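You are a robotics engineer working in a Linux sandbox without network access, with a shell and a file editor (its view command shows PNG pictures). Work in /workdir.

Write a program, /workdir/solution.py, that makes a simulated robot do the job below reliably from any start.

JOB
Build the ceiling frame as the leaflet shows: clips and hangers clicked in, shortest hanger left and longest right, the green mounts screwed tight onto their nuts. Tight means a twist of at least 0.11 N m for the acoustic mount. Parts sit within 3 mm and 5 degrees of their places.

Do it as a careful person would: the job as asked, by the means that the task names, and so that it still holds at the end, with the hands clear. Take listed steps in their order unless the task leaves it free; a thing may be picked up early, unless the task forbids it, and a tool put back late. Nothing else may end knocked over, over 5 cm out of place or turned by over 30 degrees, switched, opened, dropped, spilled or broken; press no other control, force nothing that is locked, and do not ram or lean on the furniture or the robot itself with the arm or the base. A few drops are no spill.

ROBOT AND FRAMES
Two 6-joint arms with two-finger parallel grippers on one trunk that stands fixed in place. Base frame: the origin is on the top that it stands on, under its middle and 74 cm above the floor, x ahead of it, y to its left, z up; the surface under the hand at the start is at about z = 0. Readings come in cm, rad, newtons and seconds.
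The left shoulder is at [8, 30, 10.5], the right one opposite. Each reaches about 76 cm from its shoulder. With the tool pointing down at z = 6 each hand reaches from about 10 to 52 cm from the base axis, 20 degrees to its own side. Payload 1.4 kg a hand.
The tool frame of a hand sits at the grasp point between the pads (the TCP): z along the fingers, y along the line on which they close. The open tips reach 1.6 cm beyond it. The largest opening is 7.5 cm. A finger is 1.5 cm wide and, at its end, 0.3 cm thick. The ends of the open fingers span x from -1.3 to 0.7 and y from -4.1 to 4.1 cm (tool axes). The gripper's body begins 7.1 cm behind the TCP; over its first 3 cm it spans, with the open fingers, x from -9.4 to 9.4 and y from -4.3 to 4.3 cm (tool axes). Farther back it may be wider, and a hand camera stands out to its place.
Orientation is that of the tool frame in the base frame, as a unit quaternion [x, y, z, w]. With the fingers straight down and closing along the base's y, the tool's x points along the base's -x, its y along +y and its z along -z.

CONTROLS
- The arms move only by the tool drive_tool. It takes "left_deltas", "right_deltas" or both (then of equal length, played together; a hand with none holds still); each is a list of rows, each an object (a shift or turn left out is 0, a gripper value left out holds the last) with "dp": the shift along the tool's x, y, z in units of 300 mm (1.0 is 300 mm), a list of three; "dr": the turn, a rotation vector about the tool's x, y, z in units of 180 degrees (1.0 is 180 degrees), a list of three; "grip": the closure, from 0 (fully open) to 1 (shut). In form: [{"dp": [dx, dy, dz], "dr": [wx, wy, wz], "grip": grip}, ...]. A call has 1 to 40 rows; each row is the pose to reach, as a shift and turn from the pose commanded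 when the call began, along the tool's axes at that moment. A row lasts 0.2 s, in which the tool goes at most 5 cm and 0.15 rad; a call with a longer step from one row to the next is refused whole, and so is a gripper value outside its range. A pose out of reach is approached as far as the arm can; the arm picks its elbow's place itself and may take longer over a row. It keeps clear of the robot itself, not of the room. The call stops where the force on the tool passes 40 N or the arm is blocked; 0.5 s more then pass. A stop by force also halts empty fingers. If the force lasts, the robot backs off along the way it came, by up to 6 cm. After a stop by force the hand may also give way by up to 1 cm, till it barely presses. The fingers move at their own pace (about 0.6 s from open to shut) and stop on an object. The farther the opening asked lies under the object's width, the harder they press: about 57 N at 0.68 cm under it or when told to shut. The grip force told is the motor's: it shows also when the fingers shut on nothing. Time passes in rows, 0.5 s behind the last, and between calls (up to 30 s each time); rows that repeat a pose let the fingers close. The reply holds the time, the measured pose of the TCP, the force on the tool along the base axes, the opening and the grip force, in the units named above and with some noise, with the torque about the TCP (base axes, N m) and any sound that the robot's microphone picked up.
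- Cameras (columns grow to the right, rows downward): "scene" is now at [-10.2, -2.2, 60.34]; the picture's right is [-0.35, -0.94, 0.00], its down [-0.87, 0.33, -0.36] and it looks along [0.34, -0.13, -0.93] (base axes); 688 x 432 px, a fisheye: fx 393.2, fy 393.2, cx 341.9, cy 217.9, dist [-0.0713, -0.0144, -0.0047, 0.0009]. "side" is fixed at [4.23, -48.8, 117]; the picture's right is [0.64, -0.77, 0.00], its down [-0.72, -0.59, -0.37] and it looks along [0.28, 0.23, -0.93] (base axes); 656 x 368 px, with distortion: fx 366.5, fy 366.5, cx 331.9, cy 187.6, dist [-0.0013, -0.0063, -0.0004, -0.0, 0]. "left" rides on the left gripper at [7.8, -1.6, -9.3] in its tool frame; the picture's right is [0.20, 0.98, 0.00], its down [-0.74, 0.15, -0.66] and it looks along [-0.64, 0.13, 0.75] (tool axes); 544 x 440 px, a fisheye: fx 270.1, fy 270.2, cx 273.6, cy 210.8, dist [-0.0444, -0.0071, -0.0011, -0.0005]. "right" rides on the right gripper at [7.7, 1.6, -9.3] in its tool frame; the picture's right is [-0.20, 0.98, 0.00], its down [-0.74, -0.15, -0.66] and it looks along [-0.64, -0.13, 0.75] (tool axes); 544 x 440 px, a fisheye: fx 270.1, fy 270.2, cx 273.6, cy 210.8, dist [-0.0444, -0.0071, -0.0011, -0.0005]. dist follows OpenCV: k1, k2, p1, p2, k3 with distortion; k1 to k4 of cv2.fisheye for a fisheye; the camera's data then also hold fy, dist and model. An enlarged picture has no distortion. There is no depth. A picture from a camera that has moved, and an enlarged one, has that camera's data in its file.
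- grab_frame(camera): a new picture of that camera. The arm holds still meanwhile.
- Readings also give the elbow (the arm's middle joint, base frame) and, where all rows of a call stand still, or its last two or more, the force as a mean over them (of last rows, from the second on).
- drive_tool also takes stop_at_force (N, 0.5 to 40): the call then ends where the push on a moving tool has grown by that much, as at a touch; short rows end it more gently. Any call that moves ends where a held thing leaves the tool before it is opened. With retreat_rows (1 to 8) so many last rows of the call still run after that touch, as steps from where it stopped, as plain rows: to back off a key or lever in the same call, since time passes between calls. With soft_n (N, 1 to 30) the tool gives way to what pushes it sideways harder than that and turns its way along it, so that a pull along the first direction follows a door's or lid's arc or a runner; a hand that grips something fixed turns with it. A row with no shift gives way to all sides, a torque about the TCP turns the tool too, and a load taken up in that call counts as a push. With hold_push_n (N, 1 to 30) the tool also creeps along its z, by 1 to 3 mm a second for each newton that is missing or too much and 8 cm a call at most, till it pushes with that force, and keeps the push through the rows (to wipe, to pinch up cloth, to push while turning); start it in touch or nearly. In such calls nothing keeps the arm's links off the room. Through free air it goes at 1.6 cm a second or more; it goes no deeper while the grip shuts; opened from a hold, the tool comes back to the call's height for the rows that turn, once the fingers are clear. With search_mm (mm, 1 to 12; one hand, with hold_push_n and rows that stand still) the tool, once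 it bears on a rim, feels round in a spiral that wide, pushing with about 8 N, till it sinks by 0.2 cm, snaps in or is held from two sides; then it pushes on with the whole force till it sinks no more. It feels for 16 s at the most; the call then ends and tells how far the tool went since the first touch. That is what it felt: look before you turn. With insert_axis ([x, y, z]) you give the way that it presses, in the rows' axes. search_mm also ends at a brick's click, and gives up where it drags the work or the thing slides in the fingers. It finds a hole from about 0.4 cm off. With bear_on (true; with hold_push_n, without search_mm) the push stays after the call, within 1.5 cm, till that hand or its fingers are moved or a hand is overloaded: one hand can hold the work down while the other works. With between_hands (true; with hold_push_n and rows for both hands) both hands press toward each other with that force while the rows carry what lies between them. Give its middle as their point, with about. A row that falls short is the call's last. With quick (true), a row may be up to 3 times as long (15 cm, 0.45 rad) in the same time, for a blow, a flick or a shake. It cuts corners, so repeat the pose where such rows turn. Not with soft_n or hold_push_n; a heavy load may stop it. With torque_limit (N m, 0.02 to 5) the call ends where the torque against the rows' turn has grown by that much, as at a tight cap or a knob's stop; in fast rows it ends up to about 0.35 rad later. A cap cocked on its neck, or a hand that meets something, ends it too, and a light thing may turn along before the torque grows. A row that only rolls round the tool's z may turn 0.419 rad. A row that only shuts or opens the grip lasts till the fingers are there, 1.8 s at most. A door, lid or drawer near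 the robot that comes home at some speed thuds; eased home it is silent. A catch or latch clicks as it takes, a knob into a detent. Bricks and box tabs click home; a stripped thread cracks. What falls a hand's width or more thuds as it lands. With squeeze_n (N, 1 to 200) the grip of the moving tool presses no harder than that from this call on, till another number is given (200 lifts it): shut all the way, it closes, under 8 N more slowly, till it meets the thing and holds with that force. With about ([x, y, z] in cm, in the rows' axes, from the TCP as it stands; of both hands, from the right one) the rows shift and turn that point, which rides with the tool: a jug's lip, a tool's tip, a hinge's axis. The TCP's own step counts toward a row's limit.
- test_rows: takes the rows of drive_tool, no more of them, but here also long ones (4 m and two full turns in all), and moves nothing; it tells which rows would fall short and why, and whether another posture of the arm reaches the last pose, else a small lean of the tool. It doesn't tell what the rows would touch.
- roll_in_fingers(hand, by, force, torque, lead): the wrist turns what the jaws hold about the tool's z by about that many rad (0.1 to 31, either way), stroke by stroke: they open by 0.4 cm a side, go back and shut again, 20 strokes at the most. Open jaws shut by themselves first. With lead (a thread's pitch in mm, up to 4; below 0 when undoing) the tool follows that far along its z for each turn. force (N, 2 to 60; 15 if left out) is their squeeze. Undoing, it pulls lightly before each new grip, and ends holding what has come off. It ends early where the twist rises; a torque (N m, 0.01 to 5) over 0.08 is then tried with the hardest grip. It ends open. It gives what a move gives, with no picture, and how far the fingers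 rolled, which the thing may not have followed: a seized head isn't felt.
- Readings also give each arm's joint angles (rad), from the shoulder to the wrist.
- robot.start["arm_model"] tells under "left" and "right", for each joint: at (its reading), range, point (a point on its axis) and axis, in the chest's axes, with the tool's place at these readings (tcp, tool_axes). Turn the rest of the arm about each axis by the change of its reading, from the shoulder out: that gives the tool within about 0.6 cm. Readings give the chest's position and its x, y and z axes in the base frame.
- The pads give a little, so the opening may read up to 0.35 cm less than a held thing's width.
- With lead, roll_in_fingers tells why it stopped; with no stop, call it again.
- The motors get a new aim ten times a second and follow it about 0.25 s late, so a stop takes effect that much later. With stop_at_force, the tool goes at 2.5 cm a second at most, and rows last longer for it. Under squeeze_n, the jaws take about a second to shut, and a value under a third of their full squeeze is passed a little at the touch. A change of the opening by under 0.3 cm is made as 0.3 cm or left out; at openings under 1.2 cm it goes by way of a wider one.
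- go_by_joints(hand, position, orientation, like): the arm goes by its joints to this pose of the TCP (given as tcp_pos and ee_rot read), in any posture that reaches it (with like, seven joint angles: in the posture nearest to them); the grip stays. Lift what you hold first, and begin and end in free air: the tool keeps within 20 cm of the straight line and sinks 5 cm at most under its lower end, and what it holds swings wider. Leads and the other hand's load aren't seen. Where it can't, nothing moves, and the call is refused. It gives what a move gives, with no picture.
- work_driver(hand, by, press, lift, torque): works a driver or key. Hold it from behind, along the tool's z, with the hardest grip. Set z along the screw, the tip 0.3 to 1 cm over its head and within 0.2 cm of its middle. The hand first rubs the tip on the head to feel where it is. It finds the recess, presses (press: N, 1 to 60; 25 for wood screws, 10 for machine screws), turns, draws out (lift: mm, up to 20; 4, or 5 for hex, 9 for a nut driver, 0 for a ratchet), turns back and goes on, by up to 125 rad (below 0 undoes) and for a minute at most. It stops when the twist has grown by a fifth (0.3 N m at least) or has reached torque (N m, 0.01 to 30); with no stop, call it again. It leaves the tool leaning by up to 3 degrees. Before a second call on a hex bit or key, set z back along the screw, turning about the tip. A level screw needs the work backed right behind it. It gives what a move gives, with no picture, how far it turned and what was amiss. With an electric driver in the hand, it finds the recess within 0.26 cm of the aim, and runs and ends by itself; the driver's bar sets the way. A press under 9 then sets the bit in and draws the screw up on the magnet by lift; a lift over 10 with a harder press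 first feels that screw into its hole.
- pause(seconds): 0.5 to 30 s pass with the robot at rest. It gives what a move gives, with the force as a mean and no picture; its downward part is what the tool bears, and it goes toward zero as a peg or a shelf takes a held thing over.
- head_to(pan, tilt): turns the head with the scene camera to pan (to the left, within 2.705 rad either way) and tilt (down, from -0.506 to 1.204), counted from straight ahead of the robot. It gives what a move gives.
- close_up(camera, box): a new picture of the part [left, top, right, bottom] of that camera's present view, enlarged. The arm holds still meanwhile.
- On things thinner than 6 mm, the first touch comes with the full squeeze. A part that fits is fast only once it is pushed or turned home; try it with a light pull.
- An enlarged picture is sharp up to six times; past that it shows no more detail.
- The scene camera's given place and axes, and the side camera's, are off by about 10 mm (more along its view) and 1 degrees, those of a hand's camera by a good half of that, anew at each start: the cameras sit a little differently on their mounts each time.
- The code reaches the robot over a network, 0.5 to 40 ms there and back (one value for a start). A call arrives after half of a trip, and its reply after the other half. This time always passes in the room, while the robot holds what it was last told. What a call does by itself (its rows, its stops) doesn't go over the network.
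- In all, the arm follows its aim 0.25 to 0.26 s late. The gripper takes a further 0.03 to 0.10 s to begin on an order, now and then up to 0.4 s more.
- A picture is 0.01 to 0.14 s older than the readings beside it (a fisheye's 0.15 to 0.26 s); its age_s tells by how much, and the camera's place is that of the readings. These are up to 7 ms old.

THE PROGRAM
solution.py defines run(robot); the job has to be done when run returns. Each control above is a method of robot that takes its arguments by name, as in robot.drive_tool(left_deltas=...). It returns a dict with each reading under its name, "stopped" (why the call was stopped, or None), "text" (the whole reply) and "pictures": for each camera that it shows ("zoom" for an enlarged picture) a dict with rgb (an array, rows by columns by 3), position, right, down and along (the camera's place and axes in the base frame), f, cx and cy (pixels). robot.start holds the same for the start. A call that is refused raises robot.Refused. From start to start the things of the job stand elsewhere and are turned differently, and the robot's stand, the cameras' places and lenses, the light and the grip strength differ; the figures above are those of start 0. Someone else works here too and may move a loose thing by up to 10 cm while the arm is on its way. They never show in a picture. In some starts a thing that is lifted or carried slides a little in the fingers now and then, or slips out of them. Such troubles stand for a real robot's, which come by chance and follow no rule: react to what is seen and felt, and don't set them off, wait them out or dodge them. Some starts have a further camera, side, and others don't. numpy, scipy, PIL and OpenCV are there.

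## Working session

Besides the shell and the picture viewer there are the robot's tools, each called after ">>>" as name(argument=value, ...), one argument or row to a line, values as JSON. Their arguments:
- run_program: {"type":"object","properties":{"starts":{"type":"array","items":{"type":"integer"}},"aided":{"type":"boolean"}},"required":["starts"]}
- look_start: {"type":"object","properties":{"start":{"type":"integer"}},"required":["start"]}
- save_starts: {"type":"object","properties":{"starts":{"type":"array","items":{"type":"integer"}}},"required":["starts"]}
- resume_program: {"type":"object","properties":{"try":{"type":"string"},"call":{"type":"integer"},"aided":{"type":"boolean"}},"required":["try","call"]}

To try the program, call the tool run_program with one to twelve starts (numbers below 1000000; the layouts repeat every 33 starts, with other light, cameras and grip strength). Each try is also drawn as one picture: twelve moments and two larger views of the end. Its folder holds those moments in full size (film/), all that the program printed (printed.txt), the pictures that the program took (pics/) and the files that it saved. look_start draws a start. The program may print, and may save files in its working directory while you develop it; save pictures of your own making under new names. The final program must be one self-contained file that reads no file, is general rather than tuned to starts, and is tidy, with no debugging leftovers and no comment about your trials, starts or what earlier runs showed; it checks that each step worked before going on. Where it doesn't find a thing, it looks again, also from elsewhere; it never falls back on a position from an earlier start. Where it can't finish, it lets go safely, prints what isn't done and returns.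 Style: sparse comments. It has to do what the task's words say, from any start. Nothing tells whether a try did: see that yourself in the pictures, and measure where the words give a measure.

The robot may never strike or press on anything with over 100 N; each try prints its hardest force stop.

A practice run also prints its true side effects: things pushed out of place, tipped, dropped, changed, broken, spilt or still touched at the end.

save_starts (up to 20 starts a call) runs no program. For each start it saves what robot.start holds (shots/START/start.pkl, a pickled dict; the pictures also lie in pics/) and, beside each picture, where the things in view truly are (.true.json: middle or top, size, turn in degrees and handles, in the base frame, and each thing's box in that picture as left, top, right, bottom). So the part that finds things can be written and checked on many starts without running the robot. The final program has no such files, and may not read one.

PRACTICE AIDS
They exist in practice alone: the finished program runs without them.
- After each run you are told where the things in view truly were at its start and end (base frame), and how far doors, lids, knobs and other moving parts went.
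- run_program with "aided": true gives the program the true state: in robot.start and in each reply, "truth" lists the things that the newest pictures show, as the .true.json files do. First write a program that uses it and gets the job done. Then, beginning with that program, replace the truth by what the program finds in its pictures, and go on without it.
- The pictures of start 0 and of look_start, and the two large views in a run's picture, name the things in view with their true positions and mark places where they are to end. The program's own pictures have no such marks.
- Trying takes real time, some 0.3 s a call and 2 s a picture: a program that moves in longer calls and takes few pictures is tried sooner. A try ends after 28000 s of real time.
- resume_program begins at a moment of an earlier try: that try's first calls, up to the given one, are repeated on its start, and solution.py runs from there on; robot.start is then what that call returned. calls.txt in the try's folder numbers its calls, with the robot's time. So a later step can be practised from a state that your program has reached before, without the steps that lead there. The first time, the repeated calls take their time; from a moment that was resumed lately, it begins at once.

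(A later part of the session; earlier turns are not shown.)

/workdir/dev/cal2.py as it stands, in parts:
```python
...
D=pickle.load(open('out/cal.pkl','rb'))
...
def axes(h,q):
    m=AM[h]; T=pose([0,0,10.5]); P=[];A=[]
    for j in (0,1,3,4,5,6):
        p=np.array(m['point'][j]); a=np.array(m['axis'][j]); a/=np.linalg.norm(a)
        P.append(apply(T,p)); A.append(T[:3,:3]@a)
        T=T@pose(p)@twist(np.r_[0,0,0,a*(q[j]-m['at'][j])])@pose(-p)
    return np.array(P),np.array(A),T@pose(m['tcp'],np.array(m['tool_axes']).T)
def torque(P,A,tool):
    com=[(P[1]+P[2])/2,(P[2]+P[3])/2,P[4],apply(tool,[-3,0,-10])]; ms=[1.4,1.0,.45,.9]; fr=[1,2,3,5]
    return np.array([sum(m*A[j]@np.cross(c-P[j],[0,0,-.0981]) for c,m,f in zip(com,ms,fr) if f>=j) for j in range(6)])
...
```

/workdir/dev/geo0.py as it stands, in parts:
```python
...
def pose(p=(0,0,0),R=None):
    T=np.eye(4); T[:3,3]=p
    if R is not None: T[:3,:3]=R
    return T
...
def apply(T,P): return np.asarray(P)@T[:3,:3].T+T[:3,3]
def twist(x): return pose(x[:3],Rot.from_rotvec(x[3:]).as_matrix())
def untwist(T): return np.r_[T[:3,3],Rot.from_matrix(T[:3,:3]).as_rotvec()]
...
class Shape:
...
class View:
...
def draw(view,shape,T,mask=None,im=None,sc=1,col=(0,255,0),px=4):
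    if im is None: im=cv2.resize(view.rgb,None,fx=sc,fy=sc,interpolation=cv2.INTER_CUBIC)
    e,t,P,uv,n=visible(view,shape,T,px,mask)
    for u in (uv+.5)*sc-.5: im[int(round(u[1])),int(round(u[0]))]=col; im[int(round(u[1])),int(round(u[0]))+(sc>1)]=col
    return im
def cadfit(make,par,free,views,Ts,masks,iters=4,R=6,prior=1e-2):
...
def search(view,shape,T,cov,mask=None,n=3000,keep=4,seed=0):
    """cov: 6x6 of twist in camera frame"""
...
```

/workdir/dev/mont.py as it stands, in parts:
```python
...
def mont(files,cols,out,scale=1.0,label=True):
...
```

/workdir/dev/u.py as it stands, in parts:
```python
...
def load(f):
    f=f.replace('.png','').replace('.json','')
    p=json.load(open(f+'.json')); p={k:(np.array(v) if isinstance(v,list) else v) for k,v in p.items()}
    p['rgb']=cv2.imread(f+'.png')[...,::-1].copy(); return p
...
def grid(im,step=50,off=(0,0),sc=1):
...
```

View /workdir/out/m.png

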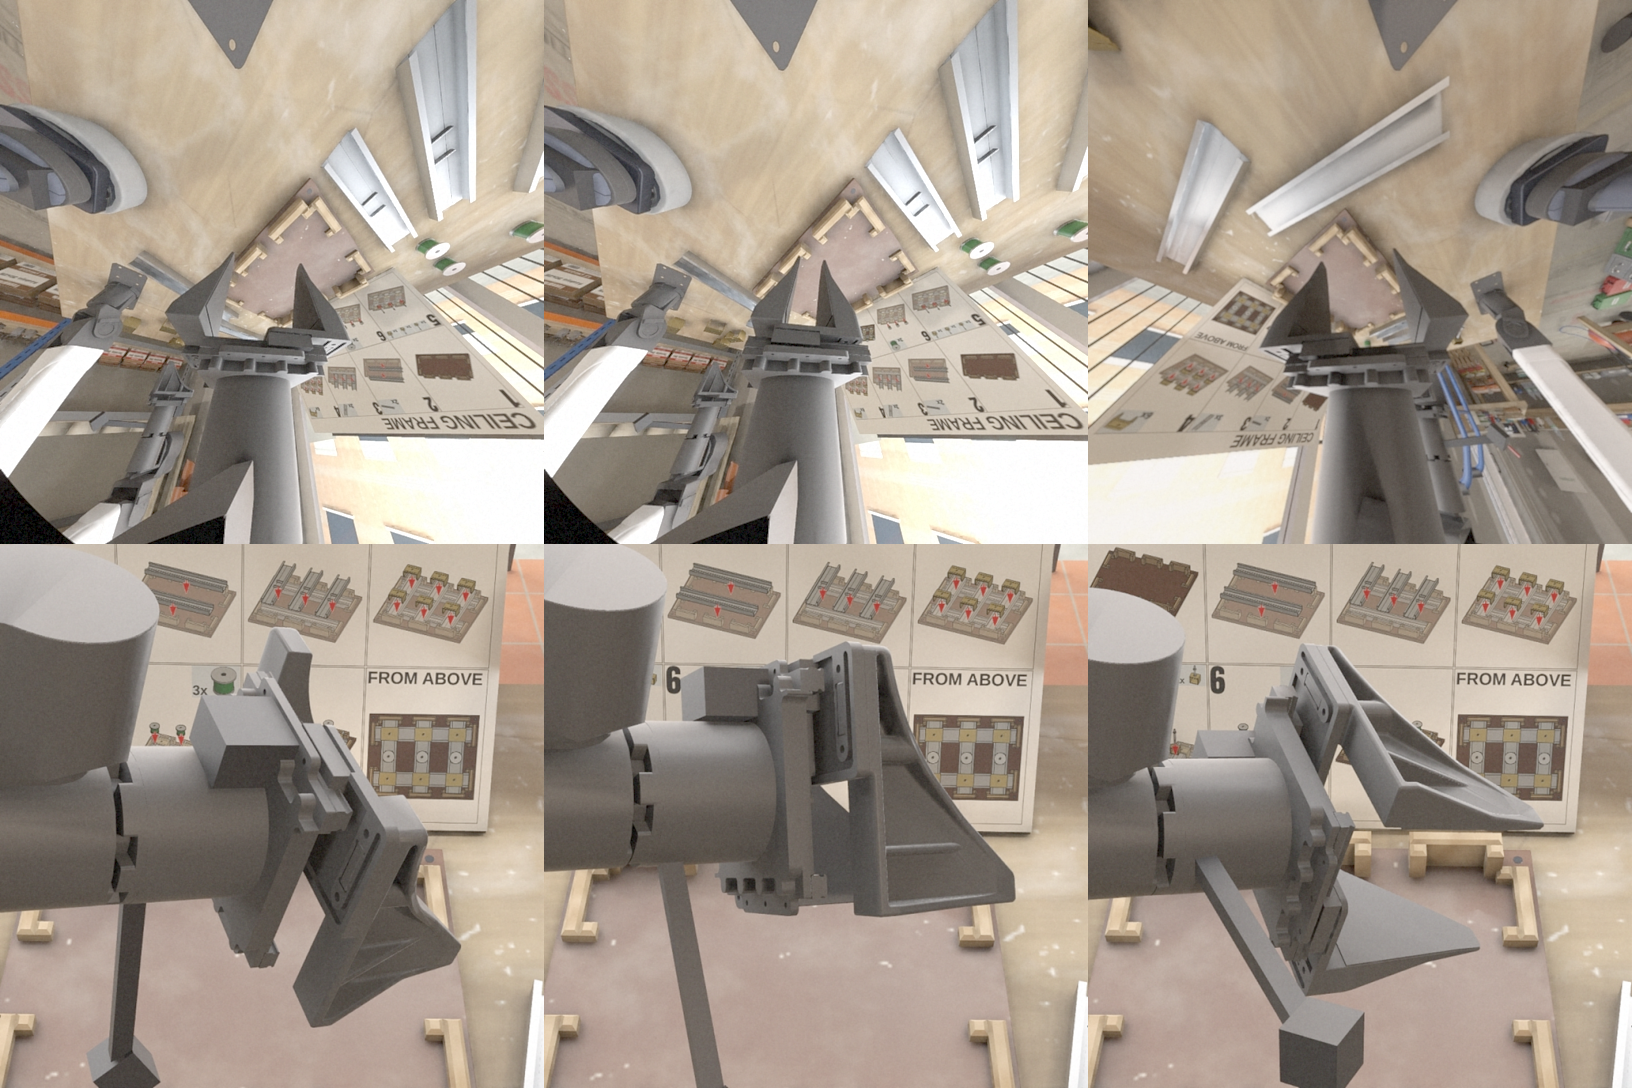

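```bash
cd /workdir; cat > dev/cad_f.py <<'E'
import sys,time; sys.path.insert(0,'dev')
from u import *; from geo0 import *; from mont import mont
np.set_printoptions(precision=2,suppress=True)
def fing(p,w=7.5):
    S=[]
    for s in (1,-1):
        ring=lambda i,z: [(p[f'a{i}'],s*w/2,z),(p[f'b{i}'],s*w/2,z),(p[f'b{i}'],s*(w/2+p[f't{i}']),z),(p[f'a{i}'],s*(w/2+p[f't{i}']),z)]
        S+=[np.array([ring(0,1.6),ring(1,p['z1'])]),np.array([ring(1,p['z1']),ring(2,p['z2']),ring(3,p['z3'])])]
    return Shape(S)
P=dict(a0=.4,b0=-.6,t0=.2,z1=0,a1=.6,b1=-2.1,t1=.6,z2=-3.8,a2=1.1,b2=-5.8,t2=2.4,z3=-5,a3=1.1,b3=-5.9,t3=2.45)
if __name__=='__main__':
    d='runs/008_start7/'; L=pickle.load(open(d+'log.pkl','rb')); fs=sorted(glob.glob(d+'pics/*zoom.png')); k=0; ims=[]
    for n,kw,r,p in L:
        if n=='drive_tool': last=r
        if n=='close_up':
            if k in (9,10,11,12):
                v=View(load(fs[k])); tool=pose(last['left_tcp_pos'],Rot.from_quat(last['left_ee_rot']).as_matrix()); T=inv(v.T)@tool
                # rectify on the inner face of each finger
                v.rgb=(255*(v.rgb/255)**.6).astype('u1')
                if k in (9,10):
                    for y in ([3.75,-3.75] if k==10 else [-3.75 if inv(T)[1,3]<0 else 3.75]):
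                        X,Z=np.meshgrid(np.arange(-12,12,1/22),np.arange(-16,5,1/22)); u=v.px(apply(T,np.stack([X,X*0+y,Z],-1))).astype('f4')
                        ims.append(grid(cv2.remap(v.rgb,u[...,0],u[...,1],cv2.INTER_CUBIC),44)[...,::-1].copy())
                    print(inv(T)[:3,3])
            k+=1
    for f,h in (('runs/006_start1/pics/008_zoom',-1.6),('runs/006_start1/pics/086_zoom',1.6),('runs/005_start1/pics/017_zoom',-1.6)):
        v=View(load(f)); v.rgb=(255*(v.rgb/255)**.6).astype('u1')
        s=np.sign(h); R=np.array([[-.2*s,.98,0],[-.74,-.15*s,-.66],[-.64,-.13*s,.75]]).T; U,_,V=np.linalg.svd(R); X=pose([7.75,h,-9.35],U@V)
        ims.append(draw(v,fing(P),inv(X),px=2)[80:,:,::-1].copy())
    mont(ims,3,'out/m.png')
E
python3 dev/cad_f.py; python3 -c "
import pickle
for n,k,r,p in pickle.load(open('runs/006_start1/log.pkl','rb')):
    for l in r['text'].split('\n'):
        if 'reach' in l or 'itself' in l: print(l[:250])
" | head -4
```

```text
[ -1.8  -38.19 -22.85]
[ 25.78 -28.38 -22.82]
left hand out of reach, approached as far as the arm can: row 4 (row 4: the arm would meet the robot's body; short by 0.6 cm and 0.035 rad)
left hand out of reach, approached as far as the arm can: row 1 (row 1: the arm would meet the robot's body; short by 1.4 cm and 0.087 rad)
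right hand out of reach, approached as far as the arm can: row 4 (row 4: the arm would meet the robot's body; short by 0.4 cm and 0.035 rad)
right hand out of reach, approached as far as the arm can: row 1 (row 1: the arm would meet the robot's body; short by 0.9 cm and 0.105 rad)
```

View /workdir/out/m.png

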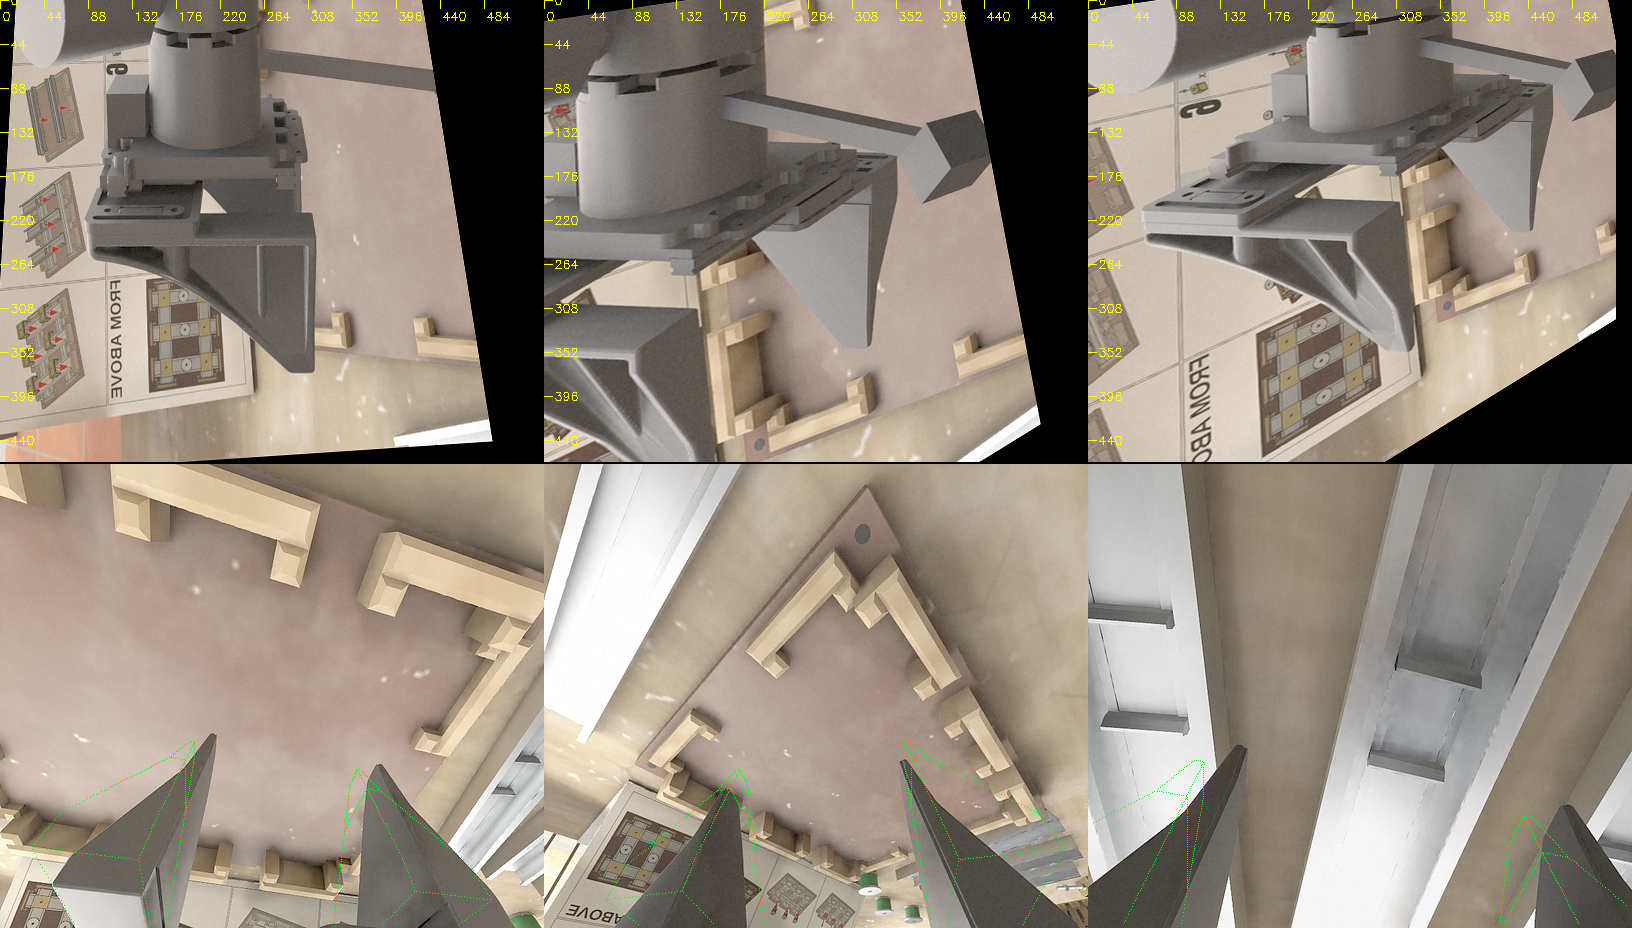

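```bash
cd /workdir; cat > dev/cad_f2.py <<'E'
import sys,time; sys.path.insert(0,'dev')
from u import *; from geo0 import *; from mont import mont
np.set_printoptions(precision=2,suppress=True)
def fing(p,w=7.49):
    S=[]
    for s in (1,-1):
        ring=lambda i,z: [(p[f'a{i}'],s*w/2,z),(p[f'b{i}'],s*w/2,z),(p[f'b{i}'],s*(w/2+p[f'u{i}']),z),(p[f'a{i}']-p[f'c{i}'],s*(w/2+p[f't{i}']),z)]
        S+=[np.array([ring(0,1.6),ring(1,p['z1'])]),np.array([ring(1,p['z1']),ring(2,p['z2'])])]
    return Shape(S)
P=dict(a0=.6,b0=-.4,t0=.2,u0=.2,c0=0,z1=-.6,a1=.65,b1=-2.1,t1=.65,u1=.5,c1=0,z2=-4.3,a2=.7,b2=-5.0,t2=2.6,u2=1.5,c2=0)
def Xn(h):
    s=np.sign(h); R=np.array([[-.2*s,.98,0],[-.74,-.15*s,-.66],[-.64,-.13*s,.75]]).T; U,_,V=np.linalg.svd(R); return pose([7.75,h,-9.35],U@V)
items=[('006_start1/pics/008',-1.6),('006_start1/pics/022',-1.6),('006_start1/pics/086',1.6),('005_start1/pics/020',-1.6),('005_start1/pics/026',1.6),('006_start1/pics/053',-1.6)]
items+=[(f[5:-9],1.6) for f in sorted(glob.glob('runs/007_start0/pics/*zoom.png'))[:2]]+[(f[5:-9],-1.6) for f in sorted(glob.glob('runs/007_start7/pics/*zoom.png'))[2:4]]+[(f[5:-9],1.6) for f in sorted(glob.glob('runs/007_start7/pics/*zoom.png'))[-2:]]
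views=[View(load('runs/'+f+'_zoom')) for f,h in items]; Ts=[]
for v,(f,h) in zip(views,items): Ts.append(search(v,fing(P),inv(Xn(h)),np.diag([.6,.6,.6,.005,.005,.005])**2))
for it in range(2):
    P,Ts,sc=cadfit(fing,P,['b0','t0','z1','b1','t1','z2','b2','t2'],views,Ts,[None]*len(views),iters=4,R=10,prior=30)
print({k:round(float(x),2) for k,x in P.items()})
for (f,h),T,s in zip(items,Ts,sc): print(f,s,inv(T)[:3,3],np.degrees(untwist(inv(Xn(h))@inv(T))[3:]))
mont([draw(v,fing(P),T,px=3)[250:,:,::-1].copy() for v,T in list(zip(views,Ts))[:6]],3,'out/m.png')
E
python3 dev/cad_f2.py
cat > dev/cal3.py <<'E'
exec(open('dev/cal2.py').read().split('for (s,h),V in D')[0])
for (s,h),V in D.items():
    V=[v for v in V if v['sc']>.44]
    for v in V:
        v['P'],v['A'],t=axes(h,v['q']); v['tau']=torque(v['P'],v['A'],t); v['X']=inv(v['tool'])@v['cam']
    B0=V[0]['cam']@V[0]['T']
    def res(x,mode):
        B=pose([B0[0,3]+x[0],B0[1,3]+x[1],0],rot('z',x[2])); out=[]
        for v in V:
            dq=x[9:15]+x[15:21]*v['tau']; T=np.eye(4)
            if 'b' in mode: T=pose([6,v['P'][0][1],x[21]])@twist(np.r_[0,0,0,np.radians(x[22:24]),0])@pose([-6,-v['P'][0][1],0])
            if 'z' in mode: T=pose([0,0,x[21]])
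            if 'f' in mode: p=v['P'][0]*[1,1,0]; T=T@pose(p)@twist(np.r_[0,0,0,v['A'][1]*np.radians(x[24]+x[25]*v['tau'][1])])@pose(-p)
            if 's' in mode: dq=dq+x[26:32]*(np.array(v['q'])[[0,1,3,4,5,6]]-[0,.4,1.5,1,1.57,0])
            if 'p' in mode: dq=dq+x[26:32]*np.tanh(v['tau']/.05)
            for p,a,d in zip(v['P'],v['A'],dq): T=T@pose(p)@twist(np.r_[0,0,0,a*np.radians(d)])@pose(-p)
            C=T@v['cam']@twist(np.r_[x[3:6],np.radians(x[6:9])])
            e=untwist(inv(C@inv(v['X']))@B@inv(v['T'])@inv(v['X'])); out.append(e*[10,10,10,57.3*3,57.3*3,57.3*3])
        return np.r_[np.ravel(out),x[3:]*.3]
    print(s,h)
    for mode in ('','z','b','f','s','p','bp','bs'):
        r=least_squares(res,np.zeros(32),args=(mode,),loss='soft_l1'); e=r.fun[:6*len(V)].reshape(-1,6)/[1,1,1,3,3,3]; x=r.x
        print(' %3s %5.1f'%(mode,r.cost),e.std(0),*(('k',x[16:21],x[21:26],x[26:]) if len(mode)==2 else ()))
E
python3 dev/cal3.py
```

```text
{'a0': 0.6, 'b0': -0.52, 't0': 0.34, 'u0': 0.2, 'c0': 0.0, 'z1': 0.74, 'a1': 0.65, 'b1': -1.4, 't1': 0.25, 'u1': 0.5, 'c1': 0.0, 'z2': -4.38, 'a2': 0.7, 'b2': -5.01, 't2': 1.5, 'u2': 1.5, 'c2': 0.0}
006_start1/pics/008 [0.33 0.54] [ 6.48 -3.9  -9.51] [ 1.65  6.77 -2.78]
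006_start1/pics/022 [0.34 0.49] [ 6.32 -3.91 -9.75] [ 3.11  7.02 -2.67]
006_start1/pics/086 [0.34 0.52] [ 7.36  1.81 -9.01] [ 4.77 -0.12 -0.51]
005_start1/pics/020 [0.38 0.51] [  7.01  -1.97 -10.25] [ 3.84 -1.47 -0.31]
005_start1/pics/026 [0.29 0.58] [ 7.98  1.17 -8.51] [ 1.72  2.91 -1.84]
006_start1/pics/053 [0.37 0.5 ] [  7.32  -2.05 -10.03] [ 1.57 -1.49 -1.29]
007_start0/pics/003 [0.31 0.54] [ 7.39  1.77 -9.95] [3.77 1.24 0.67]
007_start0/pics/005 [0.31 0.47] [  7.31   1.66 -10.  ] [ 4.44  1.57 -0.27]
007_start7/pics/008 [0.24 0.46] [ 8.12 -0.2  -7.66] [-0.71 -6.14 -0.96]
007_start7/pics/011 [0.23 0.56] [  7.13  -0.67 -10.16] [ 8.2  -1.62 -0.52]
007_start7/pics/078 [0.27 0.44] [ 6.57  3.77 -9.53] [ 1.41 -8.34  3.36]
007_start7/pics/081 [0.38 0.51] [  7.13   1.68 -10.16] [3.58 0.11 0.71]
1 left
      19.0 [0.71 0.47 0.68 0.12 0.14 0.14]
   z  18.2 [0.67 0.46 0.67 0.12 0.14 0.14]
   b  11.3 [0.58 0.45 0.35 0.08 0.05 0.15]
   f  18.8 [0.7  0.48 0.68 0.12 0.14 0.14]
   s  18.1 [0.68 0.45 0.67 0.11 0.14 0.14]
   p  18.9 [0.71 0.47 0.68 0.12 0.14 0.14]
  bp  11.2 [0.58 0.45 0.35 0.08 0.05 0.15] k [ 0.06 -0.15  0.51  1.09 -0.14] [-0.46  0.08 -0.75 -0.    0.  ] [ 0.   -0.21  0.52  0.56 -0.02  0.06]
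  bs  10.7 [0.58 0.43 0.34 0.07 0.06 0.14] k [ 0.09 -0.1   0.49  0.55 -0.52] [-0.44  0.08 -0.77  0.    0.  ] [-0.21 -0.24  0.09  0.14 -0.41 -0.04]
0 right
      16.9 [0.56 0.49 0.51 0.13 0.12 0.2 ]
   z  16.9 [0.57 0.49 0.51 0.13 0.12 0.2 ]
   b  12.3 [0.57 0.42 0.33 0.08 0.08 0.19]
   f  16.4 [0.56 0.45 0.52 0.13 0.12 0.2 ]
   s  15.3 [0.57 0.44 0.51 0.13 0.11 0.17]
   p  16.5 [0.55 0.48 0.51 0.13 0.12 0.19]
  bp  12.0 [0.57 0.41 0.33 0.08 0.09 0.18] k [ 0.06 -0.03  0.37  1.3  -0.26] [ 0.08 -0.08 -0.76  0.   -0.  ] [-0.   -0.08  0.38  0.42 -0.01  0.17]
  bs  10.8 [0.59 0.38 0.34 0.08 0.09 0.15] k [0.05 0.08 0.37 0.81 0.08] [ 0.16 -0.07 -0.78 -0.   -0.  ] [-0.4  -0.15 -0.03  0.19 -0.41 -0.06]
7 left
      14.9 [0.93 0.59 0.71 0.13 0.17 0.18]
   z  14.1 [0.81 0.55 0.69 0.12 0.18 0.18]
   b   7.7 [0.66 0.42 0.28 0.09 0.13 0.14]
   f  14.4 [0.86 0.59 0.72 0.13 0.17 0.17]
   s  14.5 [0.88 0.58 0.7  0.13 0.17 0.18]
   p  14.4 [0.96 0.57 0.69 0.12 0.17 0.17]
  bp   7.4 [0.66 0.43 0.27 0.09 0.13 0.13] k [ 0.05 -0.27  0.65  1.18  0.01] [-0.52  0.08 -1.08  0.    0.  ] [-0.   -0.05  0.87  0.59  0.05  0.18]
  bs   7.0 [0.62 0.42 0.26 0.08 0.12 0.13] k [-0.01 -0.12  0.31  0.85  0.37] [-0.56  0.02 -1.19  0.   -0.  ] [-0.36  0.25 -0.1  -0.23 -0.69 -0.05]
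7 right
       8.0 [0.64 0.47 0.34 0.07 0.08 0.13]
   z   8.0 [0.63 0.48 0.34 0.07 0.09 0.13]
   b   6.0 [0.53 0.47 0.2  0.06 0.08 0.11]
   f   7.3 [0.57 0.45 0.34 0.07 0.08 0.13]
   s   6.2 [0.54 0.44 0.33 0.07 0.07 0.1 ]
   p   7.3 [0.62 0.45 0.34 0.07 0.08 0.12]
  bp   5.4 [0.51 0.43 0.18 0.05 0.09 0.1 ] k [ 0.02 -0.05  0.45  0.84  0.03] [-0.35 -0.59 -0.39 -0.   -0.  ] [-0.   -0.37  0.31  1.19 -0.18  0.2 ]
  bs   4.9 [0.5  0.43 0.18 0.04 0.06 0.09] k [-0.01  0.11  0.79  0.34  0.69] [ 0.08 -0.19 -0.61  0.    0.  ] [-0.67  0.02 -0.07  0.51 -0.62 -0.03]
```

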